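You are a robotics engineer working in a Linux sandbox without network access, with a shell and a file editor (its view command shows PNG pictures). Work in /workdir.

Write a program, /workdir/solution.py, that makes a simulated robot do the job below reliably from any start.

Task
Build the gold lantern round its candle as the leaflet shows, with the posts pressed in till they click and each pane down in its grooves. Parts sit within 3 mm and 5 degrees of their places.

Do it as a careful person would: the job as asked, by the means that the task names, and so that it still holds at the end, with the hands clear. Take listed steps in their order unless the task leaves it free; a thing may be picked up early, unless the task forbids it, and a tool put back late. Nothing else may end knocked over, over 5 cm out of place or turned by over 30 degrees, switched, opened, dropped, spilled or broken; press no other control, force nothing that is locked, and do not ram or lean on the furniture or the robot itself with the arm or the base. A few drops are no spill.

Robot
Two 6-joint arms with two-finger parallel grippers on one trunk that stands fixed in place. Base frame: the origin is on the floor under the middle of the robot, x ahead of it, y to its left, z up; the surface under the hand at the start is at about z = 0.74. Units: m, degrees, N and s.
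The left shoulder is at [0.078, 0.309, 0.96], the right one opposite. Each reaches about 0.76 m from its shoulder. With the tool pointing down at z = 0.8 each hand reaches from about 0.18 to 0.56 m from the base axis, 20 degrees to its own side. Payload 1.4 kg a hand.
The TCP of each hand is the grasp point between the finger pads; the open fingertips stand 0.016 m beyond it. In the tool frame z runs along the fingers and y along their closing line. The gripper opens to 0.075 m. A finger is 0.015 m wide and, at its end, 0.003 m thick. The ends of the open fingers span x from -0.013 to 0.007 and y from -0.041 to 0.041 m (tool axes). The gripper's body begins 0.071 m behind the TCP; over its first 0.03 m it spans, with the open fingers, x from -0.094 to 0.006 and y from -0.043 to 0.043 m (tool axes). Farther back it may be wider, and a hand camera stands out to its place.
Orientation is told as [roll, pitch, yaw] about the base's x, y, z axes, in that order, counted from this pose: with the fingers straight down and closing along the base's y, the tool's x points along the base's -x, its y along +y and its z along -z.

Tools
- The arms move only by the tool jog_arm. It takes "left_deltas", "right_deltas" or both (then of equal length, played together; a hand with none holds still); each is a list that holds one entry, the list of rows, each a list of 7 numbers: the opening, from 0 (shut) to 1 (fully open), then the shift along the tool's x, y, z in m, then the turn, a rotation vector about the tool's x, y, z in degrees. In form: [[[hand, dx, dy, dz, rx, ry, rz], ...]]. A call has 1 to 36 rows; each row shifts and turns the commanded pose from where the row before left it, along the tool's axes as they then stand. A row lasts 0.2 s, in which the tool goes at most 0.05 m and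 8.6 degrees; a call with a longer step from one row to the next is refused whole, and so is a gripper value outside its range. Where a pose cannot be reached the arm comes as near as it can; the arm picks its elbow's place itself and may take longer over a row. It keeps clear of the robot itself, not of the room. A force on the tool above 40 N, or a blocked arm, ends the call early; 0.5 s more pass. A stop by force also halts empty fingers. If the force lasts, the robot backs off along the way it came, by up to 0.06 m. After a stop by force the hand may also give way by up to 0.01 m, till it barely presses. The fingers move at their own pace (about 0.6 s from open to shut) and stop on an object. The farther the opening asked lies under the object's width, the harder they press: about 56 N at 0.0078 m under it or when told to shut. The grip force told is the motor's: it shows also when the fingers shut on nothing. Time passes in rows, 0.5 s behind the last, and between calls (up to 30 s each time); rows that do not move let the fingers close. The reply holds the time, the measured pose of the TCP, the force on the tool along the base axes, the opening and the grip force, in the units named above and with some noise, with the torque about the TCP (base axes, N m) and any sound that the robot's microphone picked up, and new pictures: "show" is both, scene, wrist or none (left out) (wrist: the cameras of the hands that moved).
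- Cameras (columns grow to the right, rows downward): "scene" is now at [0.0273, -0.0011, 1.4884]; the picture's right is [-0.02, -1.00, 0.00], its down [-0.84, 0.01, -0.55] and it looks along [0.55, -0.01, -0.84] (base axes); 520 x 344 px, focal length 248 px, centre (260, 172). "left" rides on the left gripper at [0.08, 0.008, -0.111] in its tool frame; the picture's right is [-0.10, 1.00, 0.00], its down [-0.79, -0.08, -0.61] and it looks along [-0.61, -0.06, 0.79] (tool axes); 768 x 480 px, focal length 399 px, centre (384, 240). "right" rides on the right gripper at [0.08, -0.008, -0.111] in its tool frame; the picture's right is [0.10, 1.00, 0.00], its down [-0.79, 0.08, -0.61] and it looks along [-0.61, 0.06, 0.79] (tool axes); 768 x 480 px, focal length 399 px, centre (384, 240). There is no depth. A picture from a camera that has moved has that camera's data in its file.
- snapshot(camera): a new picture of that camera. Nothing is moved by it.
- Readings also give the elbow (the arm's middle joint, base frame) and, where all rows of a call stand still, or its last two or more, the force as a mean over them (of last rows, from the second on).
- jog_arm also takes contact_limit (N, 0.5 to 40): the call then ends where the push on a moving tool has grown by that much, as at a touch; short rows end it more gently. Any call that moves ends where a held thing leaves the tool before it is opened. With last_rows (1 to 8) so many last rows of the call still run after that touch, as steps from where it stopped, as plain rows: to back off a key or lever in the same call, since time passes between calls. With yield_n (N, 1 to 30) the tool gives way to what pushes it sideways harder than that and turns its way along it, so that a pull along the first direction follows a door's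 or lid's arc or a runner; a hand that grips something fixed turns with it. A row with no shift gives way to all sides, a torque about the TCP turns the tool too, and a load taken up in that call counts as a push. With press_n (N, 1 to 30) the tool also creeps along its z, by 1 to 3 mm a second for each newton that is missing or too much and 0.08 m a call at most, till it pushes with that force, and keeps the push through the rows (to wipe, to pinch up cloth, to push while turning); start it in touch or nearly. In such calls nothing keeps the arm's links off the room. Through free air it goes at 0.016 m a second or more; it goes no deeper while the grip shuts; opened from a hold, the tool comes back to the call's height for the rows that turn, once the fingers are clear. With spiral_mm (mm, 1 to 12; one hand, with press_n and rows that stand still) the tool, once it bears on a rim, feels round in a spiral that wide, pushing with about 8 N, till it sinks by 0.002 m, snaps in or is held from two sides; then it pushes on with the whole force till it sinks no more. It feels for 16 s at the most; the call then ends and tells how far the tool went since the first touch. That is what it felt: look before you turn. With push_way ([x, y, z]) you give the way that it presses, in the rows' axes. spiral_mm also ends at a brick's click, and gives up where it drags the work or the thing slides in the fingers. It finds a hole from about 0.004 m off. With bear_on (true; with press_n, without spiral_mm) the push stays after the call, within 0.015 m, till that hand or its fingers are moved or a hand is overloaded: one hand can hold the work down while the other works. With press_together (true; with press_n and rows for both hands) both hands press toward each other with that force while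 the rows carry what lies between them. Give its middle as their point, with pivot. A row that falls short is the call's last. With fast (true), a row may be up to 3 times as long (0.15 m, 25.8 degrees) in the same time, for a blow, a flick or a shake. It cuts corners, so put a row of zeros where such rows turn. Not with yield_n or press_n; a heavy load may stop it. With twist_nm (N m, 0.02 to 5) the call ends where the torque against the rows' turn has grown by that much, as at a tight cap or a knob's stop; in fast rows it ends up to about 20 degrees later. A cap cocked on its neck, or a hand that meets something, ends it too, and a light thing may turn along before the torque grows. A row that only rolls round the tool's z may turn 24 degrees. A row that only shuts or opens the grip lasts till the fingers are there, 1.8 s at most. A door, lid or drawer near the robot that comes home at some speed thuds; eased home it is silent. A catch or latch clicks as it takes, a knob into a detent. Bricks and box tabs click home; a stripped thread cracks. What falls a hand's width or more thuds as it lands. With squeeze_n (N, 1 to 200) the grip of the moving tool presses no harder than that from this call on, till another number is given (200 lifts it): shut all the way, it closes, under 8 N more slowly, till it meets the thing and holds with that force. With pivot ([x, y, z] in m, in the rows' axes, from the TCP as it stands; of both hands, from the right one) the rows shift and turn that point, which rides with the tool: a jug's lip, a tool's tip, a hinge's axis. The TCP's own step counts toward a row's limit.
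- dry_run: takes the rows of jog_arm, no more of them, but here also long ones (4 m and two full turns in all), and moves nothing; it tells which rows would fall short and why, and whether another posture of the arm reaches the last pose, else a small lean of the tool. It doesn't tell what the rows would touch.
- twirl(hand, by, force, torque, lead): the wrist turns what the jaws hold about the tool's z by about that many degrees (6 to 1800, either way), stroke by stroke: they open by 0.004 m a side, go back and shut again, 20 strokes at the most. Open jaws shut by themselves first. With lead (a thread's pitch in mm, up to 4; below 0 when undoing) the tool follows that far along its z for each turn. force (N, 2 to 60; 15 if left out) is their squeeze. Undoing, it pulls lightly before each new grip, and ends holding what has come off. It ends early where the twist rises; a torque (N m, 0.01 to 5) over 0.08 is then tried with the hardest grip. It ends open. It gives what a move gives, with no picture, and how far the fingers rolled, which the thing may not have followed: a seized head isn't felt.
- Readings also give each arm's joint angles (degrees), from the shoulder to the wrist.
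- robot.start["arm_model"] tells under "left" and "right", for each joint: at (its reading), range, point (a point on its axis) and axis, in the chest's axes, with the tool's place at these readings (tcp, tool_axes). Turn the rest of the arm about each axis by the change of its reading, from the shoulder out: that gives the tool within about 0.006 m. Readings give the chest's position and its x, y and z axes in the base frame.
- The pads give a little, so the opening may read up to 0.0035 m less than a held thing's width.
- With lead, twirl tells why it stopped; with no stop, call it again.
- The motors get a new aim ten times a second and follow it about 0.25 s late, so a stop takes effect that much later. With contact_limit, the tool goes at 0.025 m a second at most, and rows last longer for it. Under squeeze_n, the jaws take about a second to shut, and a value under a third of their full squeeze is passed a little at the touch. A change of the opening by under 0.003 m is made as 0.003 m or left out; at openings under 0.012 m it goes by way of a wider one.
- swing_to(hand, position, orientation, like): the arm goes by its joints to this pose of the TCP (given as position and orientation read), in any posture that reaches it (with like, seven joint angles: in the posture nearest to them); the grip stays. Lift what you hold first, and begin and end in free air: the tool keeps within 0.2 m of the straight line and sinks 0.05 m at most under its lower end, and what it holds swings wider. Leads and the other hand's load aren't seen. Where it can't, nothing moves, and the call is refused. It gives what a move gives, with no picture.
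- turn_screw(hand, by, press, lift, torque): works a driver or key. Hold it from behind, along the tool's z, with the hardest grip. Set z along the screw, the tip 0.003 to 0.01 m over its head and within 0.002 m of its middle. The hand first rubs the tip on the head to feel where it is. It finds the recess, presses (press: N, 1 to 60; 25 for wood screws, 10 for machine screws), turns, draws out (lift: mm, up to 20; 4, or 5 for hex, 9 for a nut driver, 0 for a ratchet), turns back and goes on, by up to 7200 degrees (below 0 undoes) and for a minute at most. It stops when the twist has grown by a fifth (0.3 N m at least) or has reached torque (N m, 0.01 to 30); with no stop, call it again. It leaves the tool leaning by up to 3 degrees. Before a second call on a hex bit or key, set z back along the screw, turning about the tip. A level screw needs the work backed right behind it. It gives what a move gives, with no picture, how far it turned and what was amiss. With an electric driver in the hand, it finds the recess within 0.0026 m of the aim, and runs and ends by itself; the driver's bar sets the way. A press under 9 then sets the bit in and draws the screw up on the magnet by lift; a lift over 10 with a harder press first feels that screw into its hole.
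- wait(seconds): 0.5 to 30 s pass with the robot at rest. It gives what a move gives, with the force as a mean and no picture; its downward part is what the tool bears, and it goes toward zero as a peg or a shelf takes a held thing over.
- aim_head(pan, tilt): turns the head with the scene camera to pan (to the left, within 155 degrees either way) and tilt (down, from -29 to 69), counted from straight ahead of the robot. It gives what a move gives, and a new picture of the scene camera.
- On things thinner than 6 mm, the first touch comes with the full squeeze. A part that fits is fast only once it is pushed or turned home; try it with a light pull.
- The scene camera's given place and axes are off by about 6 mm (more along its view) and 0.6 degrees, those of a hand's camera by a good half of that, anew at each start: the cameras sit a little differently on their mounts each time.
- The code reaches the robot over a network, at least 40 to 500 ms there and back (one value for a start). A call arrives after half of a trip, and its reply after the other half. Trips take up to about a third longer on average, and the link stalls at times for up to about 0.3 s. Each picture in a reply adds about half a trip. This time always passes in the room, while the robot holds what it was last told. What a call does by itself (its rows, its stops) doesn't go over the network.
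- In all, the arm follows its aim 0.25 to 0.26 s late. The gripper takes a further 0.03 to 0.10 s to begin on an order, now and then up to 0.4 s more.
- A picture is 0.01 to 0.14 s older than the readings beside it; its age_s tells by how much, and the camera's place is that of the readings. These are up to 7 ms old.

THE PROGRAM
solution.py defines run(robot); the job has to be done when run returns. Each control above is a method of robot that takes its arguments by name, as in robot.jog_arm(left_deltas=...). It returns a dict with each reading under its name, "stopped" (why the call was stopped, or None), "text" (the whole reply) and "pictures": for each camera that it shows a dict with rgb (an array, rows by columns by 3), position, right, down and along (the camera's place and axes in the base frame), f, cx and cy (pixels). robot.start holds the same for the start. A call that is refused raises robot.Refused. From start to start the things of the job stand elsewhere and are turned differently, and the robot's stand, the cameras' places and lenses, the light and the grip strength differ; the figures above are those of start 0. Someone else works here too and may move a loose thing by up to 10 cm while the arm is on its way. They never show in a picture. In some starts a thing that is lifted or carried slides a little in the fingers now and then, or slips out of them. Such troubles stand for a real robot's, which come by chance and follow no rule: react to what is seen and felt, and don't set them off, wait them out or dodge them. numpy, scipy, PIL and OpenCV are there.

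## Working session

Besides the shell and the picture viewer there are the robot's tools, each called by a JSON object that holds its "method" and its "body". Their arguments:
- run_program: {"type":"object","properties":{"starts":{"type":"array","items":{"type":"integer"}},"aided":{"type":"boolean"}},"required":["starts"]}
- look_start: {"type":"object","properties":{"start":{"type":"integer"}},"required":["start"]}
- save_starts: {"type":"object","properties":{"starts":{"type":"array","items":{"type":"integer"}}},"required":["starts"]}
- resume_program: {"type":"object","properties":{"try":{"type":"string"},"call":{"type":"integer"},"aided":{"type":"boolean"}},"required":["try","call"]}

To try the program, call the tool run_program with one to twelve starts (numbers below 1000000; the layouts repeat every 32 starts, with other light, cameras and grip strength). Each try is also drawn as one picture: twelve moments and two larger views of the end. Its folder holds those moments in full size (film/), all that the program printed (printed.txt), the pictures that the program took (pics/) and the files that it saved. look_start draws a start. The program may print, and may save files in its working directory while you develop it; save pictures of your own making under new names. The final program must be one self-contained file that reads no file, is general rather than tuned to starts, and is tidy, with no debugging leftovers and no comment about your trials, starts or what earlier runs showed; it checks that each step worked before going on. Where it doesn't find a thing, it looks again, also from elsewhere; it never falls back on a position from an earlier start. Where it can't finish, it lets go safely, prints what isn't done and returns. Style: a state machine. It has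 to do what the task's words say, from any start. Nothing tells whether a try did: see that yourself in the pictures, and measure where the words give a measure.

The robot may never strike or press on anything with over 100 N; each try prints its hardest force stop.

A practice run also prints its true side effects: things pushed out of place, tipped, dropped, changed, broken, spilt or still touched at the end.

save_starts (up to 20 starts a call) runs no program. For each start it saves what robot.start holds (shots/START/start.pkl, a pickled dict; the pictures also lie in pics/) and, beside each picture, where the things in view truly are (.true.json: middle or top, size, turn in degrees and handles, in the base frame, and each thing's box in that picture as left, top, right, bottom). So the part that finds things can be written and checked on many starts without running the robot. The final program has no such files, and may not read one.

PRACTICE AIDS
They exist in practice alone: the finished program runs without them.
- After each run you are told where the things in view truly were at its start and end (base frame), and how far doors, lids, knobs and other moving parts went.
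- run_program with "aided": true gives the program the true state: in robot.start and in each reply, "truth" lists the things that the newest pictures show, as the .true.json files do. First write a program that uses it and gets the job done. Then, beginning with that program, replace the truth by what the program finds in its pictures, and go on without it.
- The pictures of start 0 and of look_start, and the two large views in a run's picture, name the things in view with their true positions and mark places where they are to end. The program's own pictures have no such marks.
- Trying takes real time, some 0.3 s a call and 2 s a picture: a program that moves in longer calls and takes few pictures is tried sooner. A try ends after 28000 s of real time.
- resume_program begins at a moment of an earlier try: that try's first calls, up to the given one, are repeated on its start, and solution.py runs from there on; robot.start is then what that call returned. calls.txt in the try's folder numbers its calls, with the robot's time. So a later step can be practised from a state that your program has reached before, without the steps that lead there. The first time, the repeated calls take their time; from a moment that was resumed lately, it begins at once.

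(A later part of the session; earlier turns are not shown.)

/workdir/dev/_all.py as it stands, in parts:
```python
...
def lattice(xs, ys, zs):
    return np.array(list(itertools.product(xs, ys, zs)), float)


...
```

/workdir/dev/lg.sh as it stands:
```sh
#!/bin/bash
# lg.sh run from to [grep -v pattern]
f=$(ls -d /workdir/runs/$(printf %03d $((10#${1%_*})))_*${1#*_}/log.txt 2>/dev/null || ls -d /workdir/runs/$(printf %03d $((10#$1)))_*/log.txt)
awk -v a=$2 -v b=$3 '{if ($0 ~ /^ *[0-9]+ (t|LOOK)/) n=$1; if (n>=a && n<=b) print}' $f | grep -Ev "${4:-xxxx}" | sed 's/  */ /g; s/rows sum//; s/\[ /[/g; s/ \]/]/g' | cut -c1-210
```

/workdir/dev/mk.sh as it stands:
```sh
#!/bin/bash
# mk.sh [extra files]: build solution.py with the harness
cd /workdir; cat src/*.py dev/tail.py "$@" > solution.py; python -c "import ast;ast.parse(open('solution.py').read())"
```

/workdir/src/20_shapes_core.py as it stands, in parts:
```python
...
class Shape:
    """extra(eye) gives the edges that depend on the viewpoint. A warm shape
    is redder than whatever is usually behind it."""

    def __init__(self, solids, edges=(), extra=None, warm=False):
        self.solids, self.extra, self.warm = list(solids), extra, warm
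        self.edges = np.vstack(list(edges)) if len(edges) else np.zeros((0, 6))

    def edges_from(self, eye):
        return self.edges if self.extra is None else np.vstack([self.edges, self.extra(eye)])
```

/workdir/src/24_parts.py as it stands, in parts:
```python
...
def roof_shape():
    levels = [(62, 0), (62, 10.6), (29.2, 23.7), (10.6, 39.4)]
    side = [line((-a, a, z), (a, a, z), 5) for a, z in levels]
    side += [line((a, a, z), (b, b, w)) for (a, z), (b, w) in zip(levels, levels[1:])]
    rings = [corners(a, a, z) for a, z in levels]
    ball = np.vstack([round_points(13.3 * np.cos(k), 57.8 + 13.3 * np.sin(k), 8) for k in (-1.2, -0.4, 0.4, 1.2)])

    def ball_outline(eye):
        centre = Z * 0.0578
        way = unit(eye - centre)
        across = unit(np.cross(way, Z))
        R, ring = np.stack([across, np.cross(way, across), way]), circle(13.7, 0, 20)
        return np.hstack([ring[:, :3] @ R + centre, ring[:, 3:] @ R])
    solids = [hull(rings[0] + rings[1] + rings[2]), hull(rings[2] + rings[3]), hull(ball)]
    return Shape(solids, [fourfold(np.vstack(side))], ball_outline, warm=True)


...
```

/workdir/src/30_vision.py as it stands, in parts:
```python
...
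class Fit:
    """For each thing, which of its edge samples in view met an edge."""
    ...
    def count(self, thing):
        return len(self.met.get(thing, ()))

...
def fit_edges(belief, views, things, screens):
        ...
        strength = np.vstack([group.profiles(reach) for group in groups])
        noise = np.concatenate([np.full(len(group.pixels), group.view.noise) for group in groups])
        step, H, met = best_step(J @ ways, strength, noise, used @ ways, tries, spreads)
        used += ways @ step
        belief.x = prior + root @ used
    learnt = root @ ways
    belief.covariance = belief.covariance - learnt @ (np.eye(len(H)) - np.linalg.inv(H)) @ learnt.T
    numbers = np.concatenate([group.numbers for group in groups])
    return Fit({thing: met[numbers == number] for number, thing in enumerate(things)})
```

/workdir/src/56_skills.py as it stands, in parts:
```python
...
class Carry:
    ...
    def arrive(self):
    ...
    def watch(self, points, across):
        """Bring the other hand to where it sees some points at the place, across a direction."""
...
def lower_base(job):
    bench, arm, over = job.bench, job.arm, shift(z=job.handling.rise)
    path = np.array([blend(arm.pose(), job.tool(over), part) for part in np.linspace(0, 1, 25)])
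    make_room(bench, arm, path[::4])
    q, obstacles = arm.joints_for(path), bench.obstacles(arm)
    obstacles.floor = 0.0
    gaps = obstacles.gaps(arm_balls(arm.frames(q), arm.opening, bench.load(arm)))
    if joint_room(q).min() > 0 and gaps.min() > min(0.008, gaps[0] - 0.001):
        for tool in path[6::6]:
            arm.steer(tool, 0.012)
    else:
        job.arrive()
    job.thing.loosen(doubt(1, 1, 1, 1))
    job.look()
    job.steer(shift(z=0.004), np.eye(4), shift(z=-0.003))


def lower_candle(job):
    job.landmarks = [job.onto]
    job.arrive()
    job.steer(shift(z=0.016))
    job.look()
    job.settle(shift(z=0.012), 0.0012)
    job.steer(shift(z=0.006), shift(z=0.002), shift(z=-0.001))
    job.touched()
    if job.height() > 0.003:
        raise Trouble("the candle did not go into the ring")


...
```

```bash
cd /workdir; bash dev/lg.sh 018_start0 0 80 'miss'; grep LOOK runs/018_start1/log.txt | tail -20
```

```text
 0 t STATE survey
 1 t1.9 l 6  [-1.3 -38. -69.6] at [272. 401. 1032.1] F [0.8, 0.3, 0.3] op 0.0749 
 2 t5.1 r 12  [-10.7 -262.9 -82.9] at [272.1 -399.7 1031.3] F [1.1, 0.2, 1.1] op 0.0749 
 5 LOOK l roof:266/0.65 postB:124/0.98 candle:38/0.84 post0:117/0.88 post1:112/0.73 post2:114/0.82 post3:94/0.83 0.1s
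 6 LOOK r base:236/0.90 postB:7/1.00 paneB:43/1.00 pane0:69/0.81 pane1:171/0.93 pane2:139/0.94 pane3:128/0.82 0.1s
 6 t STATE site_base
 7 t18.5 r 17  [-165.2 341. 273.9] at [507.3 -86.6 826.8] F [-0.6, 0.1, 0.5] op 0.0749 
 8 LOOK r base:196/0.95 postB:60/1.00 candle:37/0.97 post1:21/1.00 post2:82/1.00 post3:28/1.00 0.1s
 9 t20.3 r 3  [5.2 3.9 19.4] at [505.4 -82.7 807.2] F [0.7, -0.2, -0.1] op 0.0749 
 settle 1 calls, left [-0.84 0.17 -3.45 -0.14 -0.54 -0.06]
 10 t21.6 r 3  [0.4 -0.2 20.7] at [507.2 -82.9 786.8] F [0.9, -0.9, 1.0] op 0.0749 
 11 LOOK r base:208/0.93 postB:37/1.00 candle:19/0.79 post1:8/1.00 post2:49/1.00 post3:5/1.00 0.1s
 12 t22.9 r 1  [-0.5 -1.2 7.1] at [508.2 -83.3 779.4] F [-0.6, -0.1, -0.1] op 0.0749 
 settle 1 calls, left [0.68 0.36 -0.62 -0.05 -0.01 -0.12]
 13 t24.3 r 2  [0. 0. 0.] at [508.2 -84. 778.6] F [-0.2, 0.0, 0.5] op 0.0498 
 14 t26.5 r 7  [-14.7 4.6 -33.9] at [509.1 -83.4 785.9] F [-2.6, -1.4, -6.7] op 0.0498 
 settle 1 calls, left [-0.9 0.44 0.86 -0.11 0.31 0.]
 15 LOOK r base:186/0.87 postB:52/1.00 candle:17/0.94 post1:46/0.96 post2:46/1.00 post3:3/0.67 0.1s
 16 t28.7 r 5  [46.2 16.5 -4.3] at [460.5 -74.1 782.9] F [1.8, 0.8, -8.2] op 0.0498 
 17 t30.4 r 5  [46.9 15.4 -5.2] at [411.4 -64.8 784.9] F [2.5, 1.2, -7.6] op 0.0498 
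 18 t32.1 r 5  [46.9 14.4 -4.3] at [364.5 -53.7 784.3] F [1.4, 0.8, -7.4] op 0.0498 
 19 t33.9 r 5  [47.5 12.7 -5.] at [318.1 -43.7 784.5] F [0.3, 0.3, -7.9] op 0.0498 
 20 LOOK r base:186/0.89 roof:136/0.71 postB:15/1.00 post3:2/1.00 0.1s
 21 t35.3 r 1  [1.5 -1.3 2.1] at [318.3 -44.1 783.5] F [0.9, 0.4, -7.3] op 0.0498 
 22 t36.2 r 1  [1.5 -0.9 4.2] at [316.9 -44.9 780.6] F [1.7, 0.5, -6.6] op 0.0498 
 23 t37.1 r 1  [0.8 -0.5 3.9] at [316.6 -45. 779.4] F [1.0, -0.2, -5.6] op 0.0498 
 24 t38.3 r 2  [8.1 -7.2 9.6] at [316.4 -45.2 778.2] F [-1.6, -0.8, -1.1] op 0.0498 
 25 t40.0 r 2  [0. 0. 0.] at [316.8 -45.5 778.3] F [-0.1, -0.7, 0.9] op 0.0745 
 26 t41.5 r 4  [-0. 0. -38.5] at [312.4 -47.7 815.4] F [-0.3, 0.3, -0.3] op 0.0745 
 27 LOOK r base:200/0.96 roof:138/0.72 postB:15/1.00 paneB:10/1.00 0.1s
 LEFT base right [0.24 0.64 0.67 0.1 -0.14 -0.19] [0.34 0.73 0.01 -0.01 0.01 -0.46]
 27 t STATE set_candle
 28 t45.9 r 15  [-40.3 -356.4 -230.4] at [274.3 -395.4 1026.] F [0.3, 0.3, -1.9] op 0.0745 
 29 t49.6 l 15  [-79.1 -357.9 225.8] at [451.9 76.5 842.6] F [-1.6, 0.5, 0.5] op 0.0749 
 30 LOOK l roof:148/0.57 postB:82/0.99 candle:86/0.83 post0:67/0.96 post1:64/0.77 post3:2/1.00 0.2s
 31 t51.3 l 2  [0.7 0.1 11.3] at [455.9 75.5 833.2] F [0.9, -0.2, 0.6] op 0.0749 
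 settle 1 calls, left [-1.42 -0.86 -3.2 0.36 -0.19 -0.11]
 32 t53.0 l 5  [0.5 -0.4 35.2] at [463.9 76.2 798.3] F [-2.1, 1.2, -0.1] op 0.0749 
 33 LOOK l roof:121/0.61 postB:69/0.99 candle:88/0.90 post0:40/0.95 post1:35/0.83 post3:10/1.00 0.2s
 34 t54.5 l 1  [-0.7 1.9 7.] at [465.4 77.5 791.9] F [0.1, 0.4, 0.7] op 0.0749 
 35 t55.5 l 1  [-0.7 0.3 0.5] at [466. 78.7 790.3] F [-0.3, 0.3, 0.8] op 0.0749 
 36 t56.4 l 1  [-0.7 -0.3 -0.4] at [467.7 79.9 790.2] F [0.1, 0.0, -0.3] op 0.0749 
 37 t57.4 l 1  [0.1 -0.9 -0.7] at [468.2 79.2 791.1] F [-1.3, 0.2, 0.0] op 0.0749 
 38 t58.3 l 1  [0.5 -0.6 -0.3] at [467.9 78.7 791.] F [-1.9, 1.1, 0.1] op 0.0749 
 settle 5 calls, left [-0.72 0.65 0.66 0.08 0.04 -0.06]
 39 t59.8 l 2  [0. 0. 0.] at [468.1 78.2 791.1] F [0.4, -0.1, -0.1] op 0.0391 
 40 t61.4 l 4  [-8.2 0.6 -21.4] at [466.8 78.7 807.6] F [-0.5, 0.1, -1.4] op 0.0391 
 41 t62.3 l 1  [-1.1 -0.3 -1.5] at [468.1 78.2 809.] F [0.3, -0.4, -0.5] op 0.0391 
 settle 2 calls, left [0.48 0.16 1.92 -0.1 0.1 -0.]
 42 LOOK l roof:123/0.62 postB:72/0.99 candle:65/0.78 post0:37/1.00 post3:98/0.99 0.1s
 43 t65.8 l 11  [144.6 -115. -66.4] at [316.7 -41.3 832.2] F [0.5, -0.5, -1.1] op 0.0391 
 44 LOOK l base:156/0.96 roof:147/0.60 postB:48/1.00 paneB:42/0.98 candle:65/0.75 post2:27/1.00 post3:107/1.00 pane2:1/0.00 pane3:40/0.65 0.1s
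 45 t67.4 l 2  [1.9 -7.1 6.7] at [315.7 -47. 826.5] F [0.2, 0.8, -0.7] op 0.0391 
 46 LOOK l base:155/0.91 roof:133/0.68 postB:50/1.00 paneB:43/1.00 candle:66/0.79 post2:40/0.97 post3:104/1.00 pane2:3/0.67 pane3:45/0.67 0.1s
 47 t68.8 l 1  [1.2 -0.6 4.6] at [316.2 -48.3 823.7] F [0.4, 0.0, -0.1] op 0.0391 
 48 t69.7 l 1  [0.5 0.1 1.1] at [316.1 -48.7 821.3] F [-1.3, 1.2, -1.3] op 0.0391 
 settle 2 calls, left [0.32 -0.55 -0.12 -0.04 -0.16 0.15]
 49 t70.7 l 1  [1.8 0.2 5.7] at [316.6 -49.2 816.7] F [-0.3, 0.4, 0.4] op 0.0391 
 50 t71.6 l 1  [1.6 0.5 4.4] at [316. -48.6 812.2] F [0.4, -0.2, 0.0] op 0.0391 
 51 t72.5 l 1  [1. 0.3 3.3] at [316.4 -48.4 811.8] F [-0.3, 0.2, 1.9] op 0.0391 
 52 LOOK l base:164/0.91 roof:119/0.74 postB:48/1.00 paneB:40/0.95 candle:39/0.62 post2:31/1.00 post3:92/1.00 pane3:36/0.67 0.1s
 53 t73.9 l 1  [-1.2 0.4 -3.7] at [316.5 -48.2 812.1] F [-1.0, 0.1, 0.5] op 0.0391 
 54 t75.2 l 2  [0. 0. 0.] at [316.3 -48.4 812.] F [0.1, -0.1, 0.9] op 0.0749 
 55 t77.0 l 5  [-1.1 0.7 -54.5] at [300.9 -47.1 860.7] F [-0.6, 0.8, -0.1] op 0.0749 
 56 LOOK l base:169/0.89 roof:191/0.64 postB:43/0.98 paneB:55/0.98 candle:64/0.97 post0:35/0.77 post3:9/0.67 pane2:36/0.61 pane3:84/0.64 0.1s
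 LEFT candle left [-0.35 -0.72 1.32 -0. -0.01 -0.28] [-0.16 -0.4 0.34 0.26 -0.11 -0.]
 56 t STATE set_post
 57 t81.7 l 16  [-280.3 236.2 74.4] at [602.6 182.5 902.6] F [1.0, -0.2, -0.2] op 0.0422 
 58 LOOK l postB:30/1.00 post0:135/0.93 post1:127/0.88 post2:109/0.91 post3:111/0.95 0.1s
 59 t83.5 l 3  [1. 3.3 17.4] at [609.6 183.9 886.2] F [-1.5, 1.1, -0.4] op 0.0422 
 settle 1 calls, left [1.03 -1.33 -1.92 0.08 0.03 0.2]
 60 t85.2 l 5  [-0.9 -0.3 34.5] at [629.4 185.1 857.5] F [-5.2, 1.2, -0.1] op 0.0422 
 61 LOOK l postB:33/1.00 post0:134/0.93 post1:111/0.95 post2:127/0.93 post3:120/0.98 0.1s
 62 t86.7 l 1  [0.6 0.3 6.6] at [632.3 185.5 851.3] F [-1.1, 0.0, 0.4] op 0.0422 
 settle 1 calls, left [0.08 -0.07 -0.09 -0.12 0.1 -0.26]
 63 t88.2 l 2  [0. 0. 0.] at [634.2 185.1 852.3] F [-0.5, 0.2, 0.3] op 0.0175 
 64 t89.9 l 5  [-18.9 -0.4 -24.8] at [634.5 184.2 877.5] F [-2.2, 0.6, -1.7] op 0.0175 
 settle 1 calls, left [0.54 -0.59 0.79 -0.09 0.24 0.05]
 65 LOOK l postB:25/1.00 post0:125/0.93 post1:123/0.85 post2:106/0.94 post3:104/0.92 0.1s
 66 t99.0 l 36  [22.8 -124.8 -271.6] at [490.3 -45.9 1049.6] F [0.8, -0.8, 0.8] op 0.0175 
 67 t101.7 l 10  [212.6 -5.8 45.2] at [367.7 -91.8 880.5] F [-0.7, -0.6, -0.4] op 0.0175 
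 68 LOOK l base:10/1.00 roof:59/0.93 postB:129/0.99 paneB:39/0.95 candle:8/1.00 post0:110/0.90 post1:118/0.90 post2:107/0.78 post3:122/0.98 pane2:12/0.58 pane3:89/0.69 0.1s
 69 LOOK l base:10/1.00 roof:61/0.93 postB:128/0.98 paneB:39/0.95 candle:8/1.00 post0:109/0.89 post1:118/0.89 post2:105/0.78 post3:122/0.98 pane2:12/0.58 pane3:89/0.67 0.1s
 69 t TROUBLE Trouble('the base is not seen where it should be')
 69 t STATE recover
 70 t103.9 l 2  [-6. 0.8 -9.] at [366.7 -89.3 884.2] F [-0.4, 1.4, -1.1] op 0.0175 
 70 t STATE survey
 71 t108.7 l 20  [-5.2 526.6 -87.7] at [269.2 403.8 1029.2] F [1.2, -0.1, -0.3] op 0.0175 
 73 LOOK s base:125/0.90 roof:106/0.93 postB:65/1.00 paneB:70/1.00 candle:13/1.00 post0:28/0.71 post1:29/0.72 post2:60/0.77 post3:30/0.57 pane0:68/0.88 pane1:59/0.86 pane2:56/0.89 pane3:49/0.80 0.2s
 74 LOOK l roof:274/0.65 postB:130/0.97 post0:122/0.79 post1:117/0.74 post2:106/0.75 post3:111/0.77 0.2s
 75 LOOK r base:6/1.00 postB:16/0.94 paneB:44/0.98 pane0:79/0.85 pane1:169/0.93 pane2:142/0.91 pane3:126/0.84 0.1s
 75 t STATE set_post
 76 t116.3 l 20  [12.9 -530.2 93.3] at [368. -94.2 880.1] F [0.9, -1.2, -0.6] op 0.0175 
 77 LOOK l base:7/0.71 roof:54/0.98 postB:129/0.98 paneB:40/0.97 candle:7/1.00 post0:109/0.92 post1:116/0.92 post2:108/0.76 post3:119/1.00 pane2:16/0.62 pane3:94/0.65 0.1s
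 78 LOOK l base:7/0.71 roof:54/0.98 postB:129/0.98 paneB:40/0.97 candle:7/1.00 post0:109/0.91 post1:115/0.92 post2:109/0.77 post3:119/1.00 pane2:16/0.62 pane3:94/0.66 0.1s
 78 t TROUBLE Trouble('the base is not seen where it should be')
 78 t STATE recover
 79 t118.2 l 1  [-1.2 -1.5 -0.4] at [369.1 -93.9 880.8] F [1.6, -1.3, -1.1] op 0.0175 
 80 t119.4 l 2  [-7.8 0.6 -8.4] at [369.7 -94.2 888.6] F [-0.6, 1.2, -0.6] op 0.0175 
 80 t STATE survey
  53 LOOK l postB:26/1.00 post0:132/0.95 post1:117/0.97 post2:124/0.94 post3:114/0.91   0.1s
  56 LOOK l postB:33/1.00 post0:113/0.97 post1:134/0.96 post2:121/0.98 post3:110/0.89   0.1s
  61 LOOK l postB:25/1.00 post0:124/0.94 post1:110/0.96 post2:113/0.94 post3:93/0.90   0.1s
  63 LOOK l base:17/1.00 postB:87/0.99 paneB:64/0.83 candle:11/1.00 post0:117/1.00 post1:106/0.94 post2:28/0.96 pane0:108/0.78 pane1:74/0.84 pane2:75/0.76 pane3:71/0.68   0.2s
  64 LOOK l base:17/1.00 postB:87/0.98 paneB:65/0.83 candle:11/1.00 post0:116/0.97 post1:104/0.94 post2:28/1.00 pane0:109/0.74 pane1:74/0.84 pane2:74/0.80 pane3:74/0.70   0.2s
  68 LOOK s base:95/0.88 roof:91/0.77 postB:53/1.00 paneB:58/0.98 candle:11/1.00 post0:20/0.80 post1:45/0.69 post2:20/0.75 post3:24/0.67 pane0:49/0.86 pane1:35/0.97 pane2:27/0.96 pane3:31/0.94   0.1s
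  69 LOOK l roof:201/0.58 postB:123/0.99 post0:111/0.86 post1:106/0.92 post2:94/0.83 post3:46/1.00   0.1s
  70 LOOK r base:12/0.75 paneB:66/0.92 pane0:170/0.76 pane1:188/0.80 pane2:175/0.75 pane3:146/0.66   0.1s
  72 LOOK l base:15/0.93 postB:86/1.00 paneB:67/0.94 candle:11/1.00 post0:119/1.00 post1:108/0.90 post2:38/1.00 pane0:108/0.78 pane1:74/0.76 pane2:70/0.66 pane3:72/0.78   0.1s
  73 LOOK l base:15/0.93 postB:86/1.00 paneB:67/0.93 candle:11/1.00 post0:118/0.99 post1:108/0.91 post2:38/1.00 pane0:108/0.75 pane1:73/0.74 pane2:71/0.72 pane3:72/0.78   0.2s
  77 LOOK s base:94/0.88 roof:93/0.87 postB:53/1.00 paneB:59/0.98 candle:12/1.00 post0:20/0.80 post1:45/0.78 post2:20/0.70 post3:24/0.67 pane0:49/0.86 pane1:35/0.91 pane2:26/0.96 pane3:31/0.94   0.2s
  78 LOOK l roof:191/0.64 postB:119/0.99 post0:113/0.85 post1:107/0.93 post2:99/0.85 post3:41/1.00   0.1s
  79 LOOK r base:13/0.69 paneB:67/0.91 pane0:169/0.76 pane1:190/0.82 pane2:174/0.77 pane3:148/0.69   0.1s
  81 LOOK l base:16/1.00 postB:87/0.98 paneB:65/0.97 candle:11/1.00 post0:119/0.98 post1:112/0.94 post2:40/1.00 pane0:109/0.77 pane1:74/0.85 pane2:73/0.74 pane3:73/0.78   0.2s
  82 LOOK l base:16/1.00 postB:87/0.99 paneB:66/0.92 candle:11/1.00 post0:120/0.98 post1:110/0.95 post2:40/0.93 pane0:108/0.78 pane1:75/0.85 pane2:73/0.71 pane3:70/0.76   0.2s
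  86 LOOK s base:95/0.88 roof:92/0.89 postB:53/1.00 paneB:59/0.98 candle:13/1.00 post0:20/0.80 post1:44/0.89 post2:21/0.76 post3:24/0.67 pane0:49/0.84 pane1:35/0.94 pane2:26/0.96 pane3:31/0.94   0.2s
  87 LOOK l roof:199/0.60 postB:120/0.99 post0:111/0.81 post1:109/0.94 post2:98/0.84 post3:45/1.00   0.1s
  88 LOOK r base:13/0.77 paneB:67/0.94 pane0:170/0.78 pane1:190/0.80 pane2:175/0.77 pane3:149/0.66   0.1s
  90 LOOK l base:14/1.00 postB:87/0.99 paneB:63/0.95 candle:12/1.00 post0:120/0.99 post1:110/0.94 post2:32/1.00 pane0:109/0.78 pane1:73/0.84 pane2:74/0.64 pane3:76/0.76   0.1s
  91 LOOK l base:14/1.00 postB:87/0.98 paneB:63/0.89 candle:12/1.00 post0:121/0.99 post1:110/0.91 post2:32/1.00 pane0:109/0.75 pane1:73/0.81 pane2:74/0.69 pane3:76/0.72   0.1s
```

```bash
cd /workdir; ls -la --time-style=full-iso runs/018_start0/log.txt runs/018_start1/log.txt runs/018_start*/state_000.pkl; cd dev; python v.py 018_0 30,68
```

```text
-rw-r--r-- 1 agent agent  14242 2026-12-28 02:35:18.218612774 +0000 runs/018_start0/log.txt
-rw-r--r-- 1 agent agent 170900 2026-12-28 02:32:46.276807368 +0000 runs/018_start0/state_000.pkl
-rw-r--r-- 1 agent agent  13363 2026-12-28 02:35:08.470612363 +0000 runs/018_start1/log.txt
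-rw-r--r-- 1 agent agent 170900 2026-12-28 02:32:46.538727145 +0000 runs/018_start1/state_000.pkl
```

View /workdir/view/a.png

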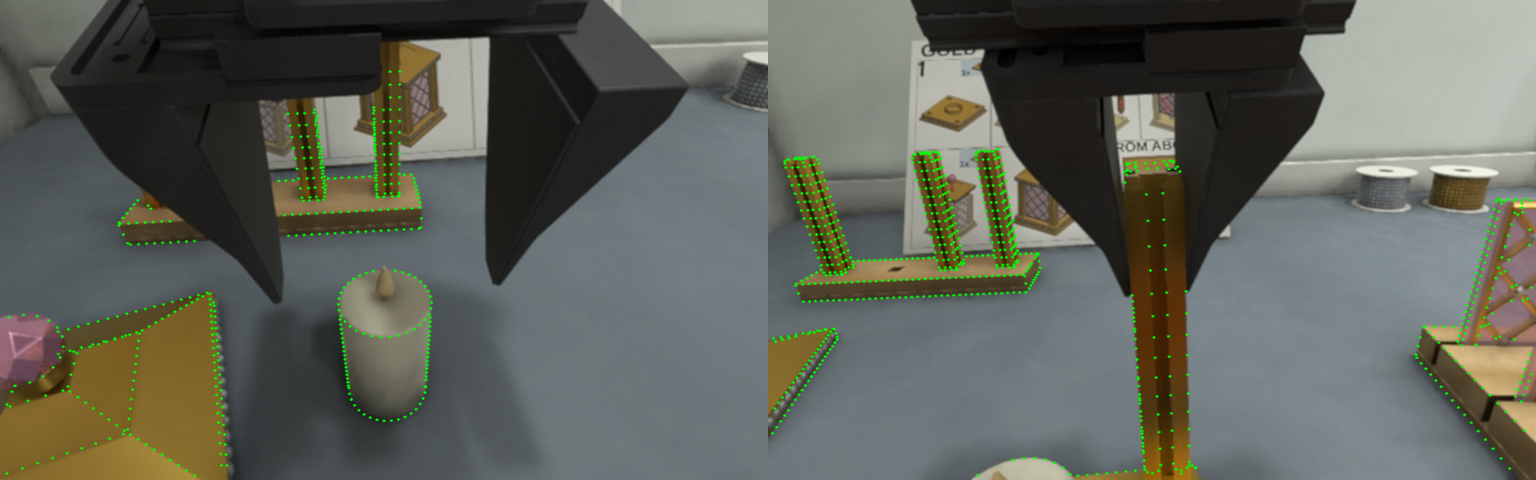

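```bash
cd /workdir; python - <<'E'
import re
def sub(f,a,b):
    s=open(f).read();assert s.count(a)==1,(f,a,s.count(a));open(f,'w').write(s.replace(a,b))
sub('src/20_shapes_core.py','''    is redder than whatever is usually behind it."""

    def __init__(self, solids, edges=(), extra=None, warm=False):
        self.solids, self.extra, self.warm = list(solids), extra, warm''','''    is redder than whatever is usually behind it. Of a faint one, only the
    outline is sure to show."""

    def __init__(self, solids, edges=(), extra=None, warm=False, faint=False):
        self.solids, self.extra, self.warm, self.faint = list(solids), extra, warm, faint''')
sub('src/24_parts.py','ball_outline, warm=True)','ball_outline, warm=True, faint=True)')
sub('src/30_vision.py','''    return Fit({thing: met[numbers == number] for number, thing in enumerate(things)})''','''    outlines = np.concatenate([group.signs != 0 for group in groups])
    return Fit({thing: met[(numbers == number) & (outlines | (not thing.shape.faint))]
                for number, thing in enumerate(things)})''')
sub('src/56_skills.py','''    job.landmarks = [job.onto]
    job.arrive()
    job.watch(lattice((-0.011''','''    job.arrive()
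    job.watch(lattice((-0.011''')
E
bash dev/mk.sh
```

```text
(no output)
```

{"method": "run_program", "body": {"starts": [0,1,2,3,4,5,7,8], "aided": true}}

```text
start 0: the program ran to its end; ended at 72 s after 43 calls; force stops 0; side effects: none; picture: runs/019_start0/film.png
truly, at the start (base frame, m): lantern base middle [0.507, -0.085, 0.754], turned 8.0 degrees; lantern candle middle [0.47, 0.077, 0.78], turned 45.0 degrees; lantern roof middle [0.458, 0.224, 0.776], turned -162.0 degrees; trellis pane middle [0.307, -0.315, 0.804], turned -96.0 degrees; trellis pane middle [0.357, -0.32, 0.804], turned -96.0 degrees; trellis pane middle [0.407, -0.325, 0.804], turned -96.0 degrees; trellis pane middle [0.456, -0.33, 0.804], turned -96.0 degrees; lantern post middle [0.635, 0.245, 0.813], turned -90.0 degrees; lantern post middle [0.636, 0.185, 0.813], turned -90.0 degrees; lantern post middle [0.636, 0.125, 0.813], turned -90.0 degrees; lantern post middle [0.636, 0.065, 0.813], turned -90.0 degrees; slotted block middle [0.382, -0.323, 0.753], turned -96.0 degrees
truly, at the end (base frame, m): lantern base middle [0.317, -0.047, 0.754], turned 3.0 degrees; lantern candle middle [0.352, 0.054, 0.76], turned 83.0 degrees; lantern roof middle [0.458, 0.224, 0.776], turned -162.0 degrees; trellis pane middle [0.307, -0.315, 0.804], turned -96.0 degrees; trellis pane middle [0.357, -0.32, 0.804], turned -96.0 degrees; trellis pane middle [0.407, -0.325, 0.804], turned -96.0 degrees; trellis pane middle [0.456, -0.33, 0.804], turned -96.0 degrees; lantern post middle [0.635, 0.245, 0.813], turned -90.0 degrees; lantern post middle [0.636, 0.185, 0.813], turned -90.0 degrees; lantern post middle [0.636, 0.125, 0.813], turned -90.0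 degrees; lantern post middle [0.636, 0.065, 0.813], turned -90.0 degrees; slotted block middle [0.382, -0.323, 0.753], turned -96.0 degrees; large crystal ball middle [0.51, -0.625, 0.757], turned -90.0 degrees
39 set_candle Trouble: the left arm did not get there: stopped in row 5 (left hand): the held thing left the tool; the commanded pose is now the measured one
The candle has slipped out of the fingers.
43 survey Trouble: the candle is not found
calls 43 pics 14 real s 82 cpu 13

start 1: the program ran to its end; ended at 194 s after 140 calls; force stops 0; side effects: lantern post is still touched; picture: runs/019_start1/film.png
truly, at the start (base frame, m): lantern base middle [0.438, 0.1, 0.754], turned 64.0 degrees; lantern candle middle [0.606, 0.085, 0.78], turned 72.0 degrees; lantern roof middle [0.429, 0.366, 0.776], turned -68.0 degrees; trellis pane middle [0.366, -0.253, 0.804], turned -123.0 degrees; trellis pane middle [0.408, -0.28, 0.804], turned -123.0 degrees; trellis pane middle [0.45, -0.307, 0.804], turned -123.0 degrees; trellis pane middle [0.492, -0.335, 0.804], turned -123.0 degrees; lantern post middle [0.649, 0.358, 0.813], turned -87.0 degrees; lantern post middle [0.652, 0.298, 0.813], turned -87.0 degrees; lantern post middle [0.655, 0.238, 0.813], turned -87.0 degrees; lantern post middle [0.658, 0.178, 0.813], turned -87.0 degrees; slotted block middle [0.429, -0.294, 0.753], turned -123.0 degrees; large crystal ball middle [0.56, -0.575, 0.757], turned -90.0 degrees; cross arm middle [0.425, -0.725, 0.761], turned -90.0 degrees
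truly, at the end (base frame, m): lantern base middle [0.33, -0.061, 0.754], turned 3.0 degrees; lantern candle middle [0.33, -0.061, 0.8], turned 60.0 degrees; lantern roof middle [0.429, 0.366, 0.776], turned -68.0 degrees; trellis pane middle [0.366, -0.253, 0.804], turned -123.0 degrees; trellis pane middle [0.408, -0.28, 0.804], turned -123.0 degrees; trellis pane middle [0.45, -0.307, 0.804], turned -123.0 degrees; trellis pane middle [0.492, -0.335, 0.804], turned -123.0 degrees; lantern post middle [0.374, -0.096, 0.827], turned -87.0 degrees; lantern post middle [0.652, 0.298, 0.813], turned -87.0 degrees; lantern post middle [0.655, 0.238, 0.813], turned -87.0 degrees; lantern post middle [0.658, 0.178, 0.813], turned -87.0 degrees; slotted block middle [0.429, -0.294, 0.753], turned -123.0 degrees; large crystal ball middle [0.56, -0.575, 0.757], turned -90.0 degrees
85 set_post Trouble: the post did not click
111 set_post Trouble: the post did not click
126 set_post Trouble: the post does not get over its place
140 set_post Trouble: the post does not get over its place
calls 140 pics 45 real s 235 cpu 18

start 2: the program ran to its end; ended at 102 s after 67 calls; force stops 0; side effects: none; picture: runs/019_start2/film.png
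truly, at the start (base frame, m): lantern base middle [0.396, -0.049, 0.754], turned 107.0 degrees; lantern candle middle [0.434, -0.213, 0.78], turned 80.0 degrees; lantern roof middle [0.376, 0.192, 0.776], turned 84.0 degrees; trellis pane middle [0.416, -0.401, 0.804], turned -99.0 degrees; trellis pane middle [0.465, -0.409, 0.804], turned -99.0 degrees; trellis pane middle [0.514, -0.417, 0.804], turned -99.0 degrees; trellis pane middle [0.564, -0.424, 0.804], turned -99.0 degrees; lantern post middle [0.608, 0.2, 0.813], turned -114.0 degrees; lantern post middle [0.584, 0.146, 0.813], turned -114.0 degrees; lantern post middle [0.56, 0.091, 0.813], turned -114.0 degrees; lantern post middle [0.535, 0.036, 0.813], turned -114.0 degrees; slotted block middle [0.49, -0.413, 0.753], turned -99.0 degrees; large crystal ball middle [0.51, -0.675, 0.757], turned -90.0 degrees; cross arm middle [0.375, -0.825, 0.761], turned -90.0 degrees
truly, at the end (base frame, m): lantern base middle [0.327, -0.05, 0.754], turned 93.0 degrees; lantern candle middle [0.326, -0.05, 0.8], turned 82.0 degrees; lantern roof middle [0.376, 0.192, 0.776], turned 84.0 degrees; trellis pane middle [0.416, -0.401, 0.804], turned -99.0 degrees; trellis pane middle [0.465, -0.409, 0.804], turned -99.0 degrees; trellis pane middle [0.514, -0.417, 0.804], turned -99.0 degrees; trellis pane middle [0.564, -0.424, 0.804], turned -99.0 degrees; lantern post middle [0.608, 0.2, 0.813], turned -114.0 degrees; lantern post middle [0.584, 0.146, 0.813], turned -114.0 degrees; lantern post middle [0.469, -0.09, 0.749], turned -48.0 degrees; lantern post middle [0.535, 0.036, 0.813], turned -114.0 degrees; slotted block middle [0.49, -0.413, 0.753], turned -99.0 degrees
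63 set_post Trouble: the left arm did not get there: stopped in row 36 (left hand): the held thing left the tool; the commanded pose is now the measured one
The post has slipped out of the fingers.
67 survey Trouble: the post is not found
calls 67 pics 21 real s 114 cpu 13

start 3: the program ran to its end; ended at 630 s after 428 calls; force stops 0; side effects: none; picture: runs/019_start3/film.png
truly, at the start (base frame, m): lantern base middle [0.373, -0.08, 0.754], turned -56.0 degrees; lantern candle middle [0.355, 0.156, 0.78], turned 177.0 degrees; lantern roof middle [0.327, 0.303, 0.776], turned 42.0 degrees; trellis pane middle [0.376, -0.289, 0.804], turned -77.0 degrees; trellis pane middle [0.425, -0.278, 0.804], turned -77.0 degrees; trellis pane middle [0.474, -0.267, 0.804], turned -77.0 degrees; trellis pane middle [0.523, -0.256, 0.804], turned -77.0 degrees; lantern post middle [0.507, 0.376, 0.813], turned -94.0 degrees; lantern post middle [0.503, 0.316, 0.813], turned -94.0 degrees; lantern post middle [0.499, 0.256, 0.813], turned -94.0 degrees; lantern post middle [0.495, 0.196, 0.813], turned -94.0 degrees; slotted block middle [0.449, -0.272, 0.753], turned -77.0 degrees; post block middle [0.501, 0.286, 0.75], turned -94.0 degrees
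truly, at the end (base frame, m): lantern base middle [0.327, -0.052, 0.754], turned -87.0 degrees; lantern roof middle [0.327, -0.053, 0.908], turned -87.0 degrees; trellis pane middle [0.279, -0.054, 0.818], turned 93.0 degrees; lantern post middle [0.281, -0.102, 0.814], turned -87.0 degrees; lantern post middle [0.277, -0.006, 0.814], turned -88.0 degrees; slotted block middle [0.449, -0.272, 0.753], turned -77.0 degrees; large crystal ball middle [0.41, -0.575, 0.757], turned -90.0 degrees; post block middle [0.5, 0.286, 0.75], turned -94.0 degrees; crystal drop middle [0.49, -0.605, 0.776], turned -90.0 degrees; small crystal ball middle [0.41, -0.66, 0.755], turned -90.0 degrees; crystal drop middle [0.49, -0.655, 0.776], turned -90.0 degrees; cross arm middle [0.275, -0.725, 0.761], turned -90.0 degrees; drop block middle [0.49, -0.68, 0.766], turned -90.0 degrees; crystal drop middle [0.49, -0.705, 0.776], turned -90.0 degrees
347 set_pane Trouble: the left arm did not get there: out of reach
calls 428 pics 120 real s 753 cpu 67

start 4: the program ran to its end; ended at 268 s after 146 calls; force stops 0; side effects: lantern post is still touched; picture: runs/019_start4/film.png
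truly, at the start (base frame, m): lantern base middle [0.462, 0.148, 0.754], turned 106.0 degrees; lantern candle middle [0.648, -0.352, 0.78], turned 94.0 degrees; lantern roof middle [0.438, 0.383, 0.776], turned 76.0 degrees; trellis pane middle [0.396, -0.258, 0.804], turned -114.0 degrees; trellis pane middle [0.442, -0.278, 0.804], turned -114.0 degrees; trellis pane middle [0.488, -0.299, 0.804], turned -114.0 degrees; trellis pane middle [0.533, -0.319, 0.804], turned -114.0 degrees; lantern post middle [0.652, 0.294, 0.813], turned -87.0 degrees; lantern post middle [0.655, 0.234, 0.813], turned -87.0 degrees; lantern post middle [0.658, 0.174, 0.813], turned -87.0 degrees; lantern post middle [0.661, 0.115, 0.813], turned -87.0 degrees; slotted block middle [0.465, -0.288, 0.753], turned -114.0 degrees; post block middle [0.656, 0.204, 0.75], turned -87.0 degrees; large crystal ball middle [0.56, -0.575, 0.757], turned -90.0 degrees; cross arm middle [0.425, -0.725, 0.761], turned -90.0 degrees; small crystal ball middle [0.56, -0.66, 0.755], turned -90.0 degrees
truly, at the end (base frame, m): lantern base middle [0.323, -0.056, 0.754], turned 92.0 degrees; lantern candle middle [0.324, -0.055, 0.8], turned 125.0 degrees; trellis pane middle [0.396, -0.258, 0.804], turned -114.0 degrees; trellis pane middle [0.442, -0.278, 0.804], turned -114.0 degrees; trellis pane middle [0.488, -0.299, 0.804], turned -114.0 degrees; trellis pane middle [0.533, -0.319, 0.804], turned -114.0 degrees; lantern post middle [0.277, -0.107, 0.841], turned -178.0 degrees; lantern post middle [0.373, -0.102, 0.814], turned -88.0 degrees; lantern post middle [0.658, 0.174, 0.813], turned -87.0 degrees; lantern post middle [0.661, 0.115, 0.813], turned -87.0 degrees; slotted block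 middle [0.465, -0.288, 0.753], turned -114.0 degrees
112 set_post Trouble: the right arm did not get there: out of reach
123 set_post Trouble: the right arm did not get there: out of reach
134 set_post Trouble: the right arm did not get there: out of reach
146 set_post Trouble: the right arm did not get there: out of reach
calls 146 pics 46 real s 292 cpu 26

start 5: the program ran to its end; ended at 105 s after 58 calls; force stops 0; side effects: lantern base on the floor; lantern candle on the floor; picture: runs/019_start5/film.png
truly, at the start (base frame, m): lantern base middle [0.442, 0.006, 0.754], turned -140.0 degrees; lantern candle middle [0.383, -0.137, 0.78], turned 18.0 degrees; lantern roof middle [0.384, 0.194, 0.776], turned -98.0 degrees; trellis pane middle [0.527, -0.297, 0.804], turned -90.0 degrees; trellis pane middle [0.577, -0.297, 0.804], turned -90.0 degrees; trellis pane middle [0.627, -0.296, 0.804], turned -90.0 degrees; trellis pane middle [0.677, -0.296, 0.804], turned -90.0 degrees; lantern post middle [0.528, 0.364, 0.813], turned -87.0 degrees; lantern post middle [0.531, 0.304, 0.813], turned -87.0 degrees; lantern post middle [0.534, 0.244, 0.813], turned -87.0 degrees; lantern post middle [0.537, 0.184, 0.813], turned -87.0 degrees; post block middle [0.533, 0.274, 0.75], turned -87.0 degrees; slotted block middle [0.602, -0.297, 0.753], turned -90.0 degrees
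truly, at the end (base frame, m): lantern base middle [0.266, -0.197, 0.022], turned -74.0 degrees; lantern roof middle [0.384, 0.194, 0.776], turned -98.0 degrees; trellis pane middle [0.527, -0.297, 0.804], turned -90.0 degrees; trellis pane middle [0.577, -0.297, 0.804], turned -90.0 degrees; trellis pane middle [0.627, -0.296, 0.804], turned -90.0 degrees; trellis pane middle [0.677, -0.296, 0.804], turned -90.0 degrees; lantern post middle [0.528, 0.364, 0.813], turned -87.0 degrees; lantern post middle [0.531, 0.304, 0.813], turned -87.0 degrees; lantern post middle [0.534, 0.244, 0.813], turned -87.0 degrees; lantern post middle [0.537, 0.184, 0.813], turned -87.0 degrees; post block middle [0.533, 0.274, 0.75], turned -87.0 degrees
52 site_base Trouble: the base is not seen where it should be
58 survey Trouble: the base is not found
calls 58 pics 19 real s 120 cpu 18

start 7: the program ran to its end; ended at 517 s after 371 calls; force stops 0; side effects: lantern pane is still touched; picture: runs/019_start7/film.png
truly, at the start (base frame, m): lantern base middle [0.49, -0.167, 0.754], turned 59.0 degrees; lantern candle middle [0.442, 0.015, 0.78], turned -29.0 degrees; lantern roof middle [0.324, 0.282, 0.776], turned 71.0 degrees; trellis pane middle [0.341, -0.42, 0.804], turned -80.0 degrees; trellis pane middle [0.39, -0.411, 0.804], turned -80.0 degrees; trellis pane middle [0.44, -0.403, 0.804], turned -80.0 degrees; trellis pane middle [0.489, -0.395, 0.804], turned -80.0 degrees; lantern post middle [0.577, 0.244, 0.813], turned -101.0 degrees; lantern post middle [0.565, 0.185, 0.813], turned -101.0 degrees; lantern post middle [0.553, 0.127, 0.813], turned -101.0 degrees; lantern post middle [0.541, 0.068, 0.813], turned -101.0 degrees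; slotted block middle [0.415, -0.407, 0.753], turned -80.0 degrees; post block middle [0.559, 0.156, 0.75], turned -101.0 degrees
truly, at the end (base frame, m): lantern base middle [0.303, -0.047, 0.754], turned 93.0 degrees; lantern candle middle [0.303, -0.047, 0.8], turned -71.0 degrees; lantern roof middle [0.324, 0.282, 0.776], turned 71.0 degrees; trellis pane middle [0.254, -0.053, 0.948], turned 92.0 degrees; trellis pane middle [0.3, 0.002, 0.818], turned 3.0 degrees; trellis pane middle [0.35, -0.044, 0.818], turned 93.0 degrees; lantern post middle [0.257, -0.097, 0.814], turned -87.0 degrees; lantern post middle [0.348, 0.004, 0.814], turned -87.0 degrees; lantern post middle [0.252, -0.001, 0.814], turned -88.0 degrees; post block middle [0.559, 0.156, 0.75], turned -101.0 degrees
9 site_base Trouble: the base is not seen where it should be
182 set_post Trouble: the right arm did not get there: out of reach
361 set_pane Trouble: the left arm did not get there: out of reach
371 set_pane Trouble: the left arm has no free way
calls 371 pics 113 real s 652 cpu 92

start 8: the program ran to its end; ended at 556 s after 400 calls; force stops 0; side effects: none; picture: runs/019_start8/film.png
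truly, at the start (base frame, m): lantern base middle [0.421, -0.203, 0.754], turned -19.0 degrees; lantern candle middle [0.278, -0.224, 0.78], turned 179.0 degrees; lantern roof middle [0.299, 0.032, 0.776], turned 76.0 degrees; trellis pane middle [0.34, -0.391, 0.804], turned -98.0 degrees; trellis pane middle [0.39, -0.398, 0.804], turned -98.0 degrees; trellis pane middle [0.439, -0.406, 0.804], turned -98.0 degrees; trellis pane middle [0.489, -0.413, 0.804], turned -98.0 degrees; lantern post middle [0.463, 0.275, 0.813], turned -98.0 degrees; lantern post middle [0.455, 0.216, 0.813], turned -98.0 degrees; lantern post middle [0.447, 0.156, 0.813], turned -98.0 degrees; lantern post middle [0.439, 0.097, 0.813], turned -98.0 degrees; slotted block middle [0.415, -0.402, 0.753], turned -98.0 degrees; post block middle [0.451, 0.186, 0.75], turned -98.0 degrees; large crystal ball middle [0.46, -0.675, 0.757], turned -90.0 degrees; cross arm middle [0.325, -0.825, 0.761], turned -90.0 degrees; small crystal ball middle [0.46, -0.76, 0.755], turned -90.0 degrees
truly, at the end (base frame, m): lantern base middle [0.279, -0.167, 0.754], turned 79.0 degrees; lantern candle middle [0.28, -0.168, 0.8], turned -86.0 degrees; lantern roof middle [0.28, -0.168, 0.908], turned -11.0 degrees; trellis pane middle [0.271, -0.214, 0.818], turned -11.0 degrees; trellis pane middle [0.288, -0.12, 0.818], turned -11.0 degrees; trellis pane middle [0.326, -0.176, 0.818], turned 78.0 degrees; trellis pane middle [0.232, -0.158, 0.818], turned 79.0 degrees; lantern post middle [0.335, -0.129, 0.814], turned -100.0 degrees; lantern post middle [0.223, -0.205, 0.814], turned 171.0 degrees; lantern post middle [0.241, -0.111, 0.814], turned 170.0 degrees; lantern post middle [0.317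, -0.223, 0.814], turned -101.0 degrees; slotted block middle [0.415, -0.402, 0.753], turned -98.0 degrees; post block middle [0.451, 0.186, 0.75], turned -98.0 degrees; large crystal ball middle [0.46, -0.675, 0.757], turned -90.0 degrees
calls 400 pics 113 real s 662 cpu 47
```

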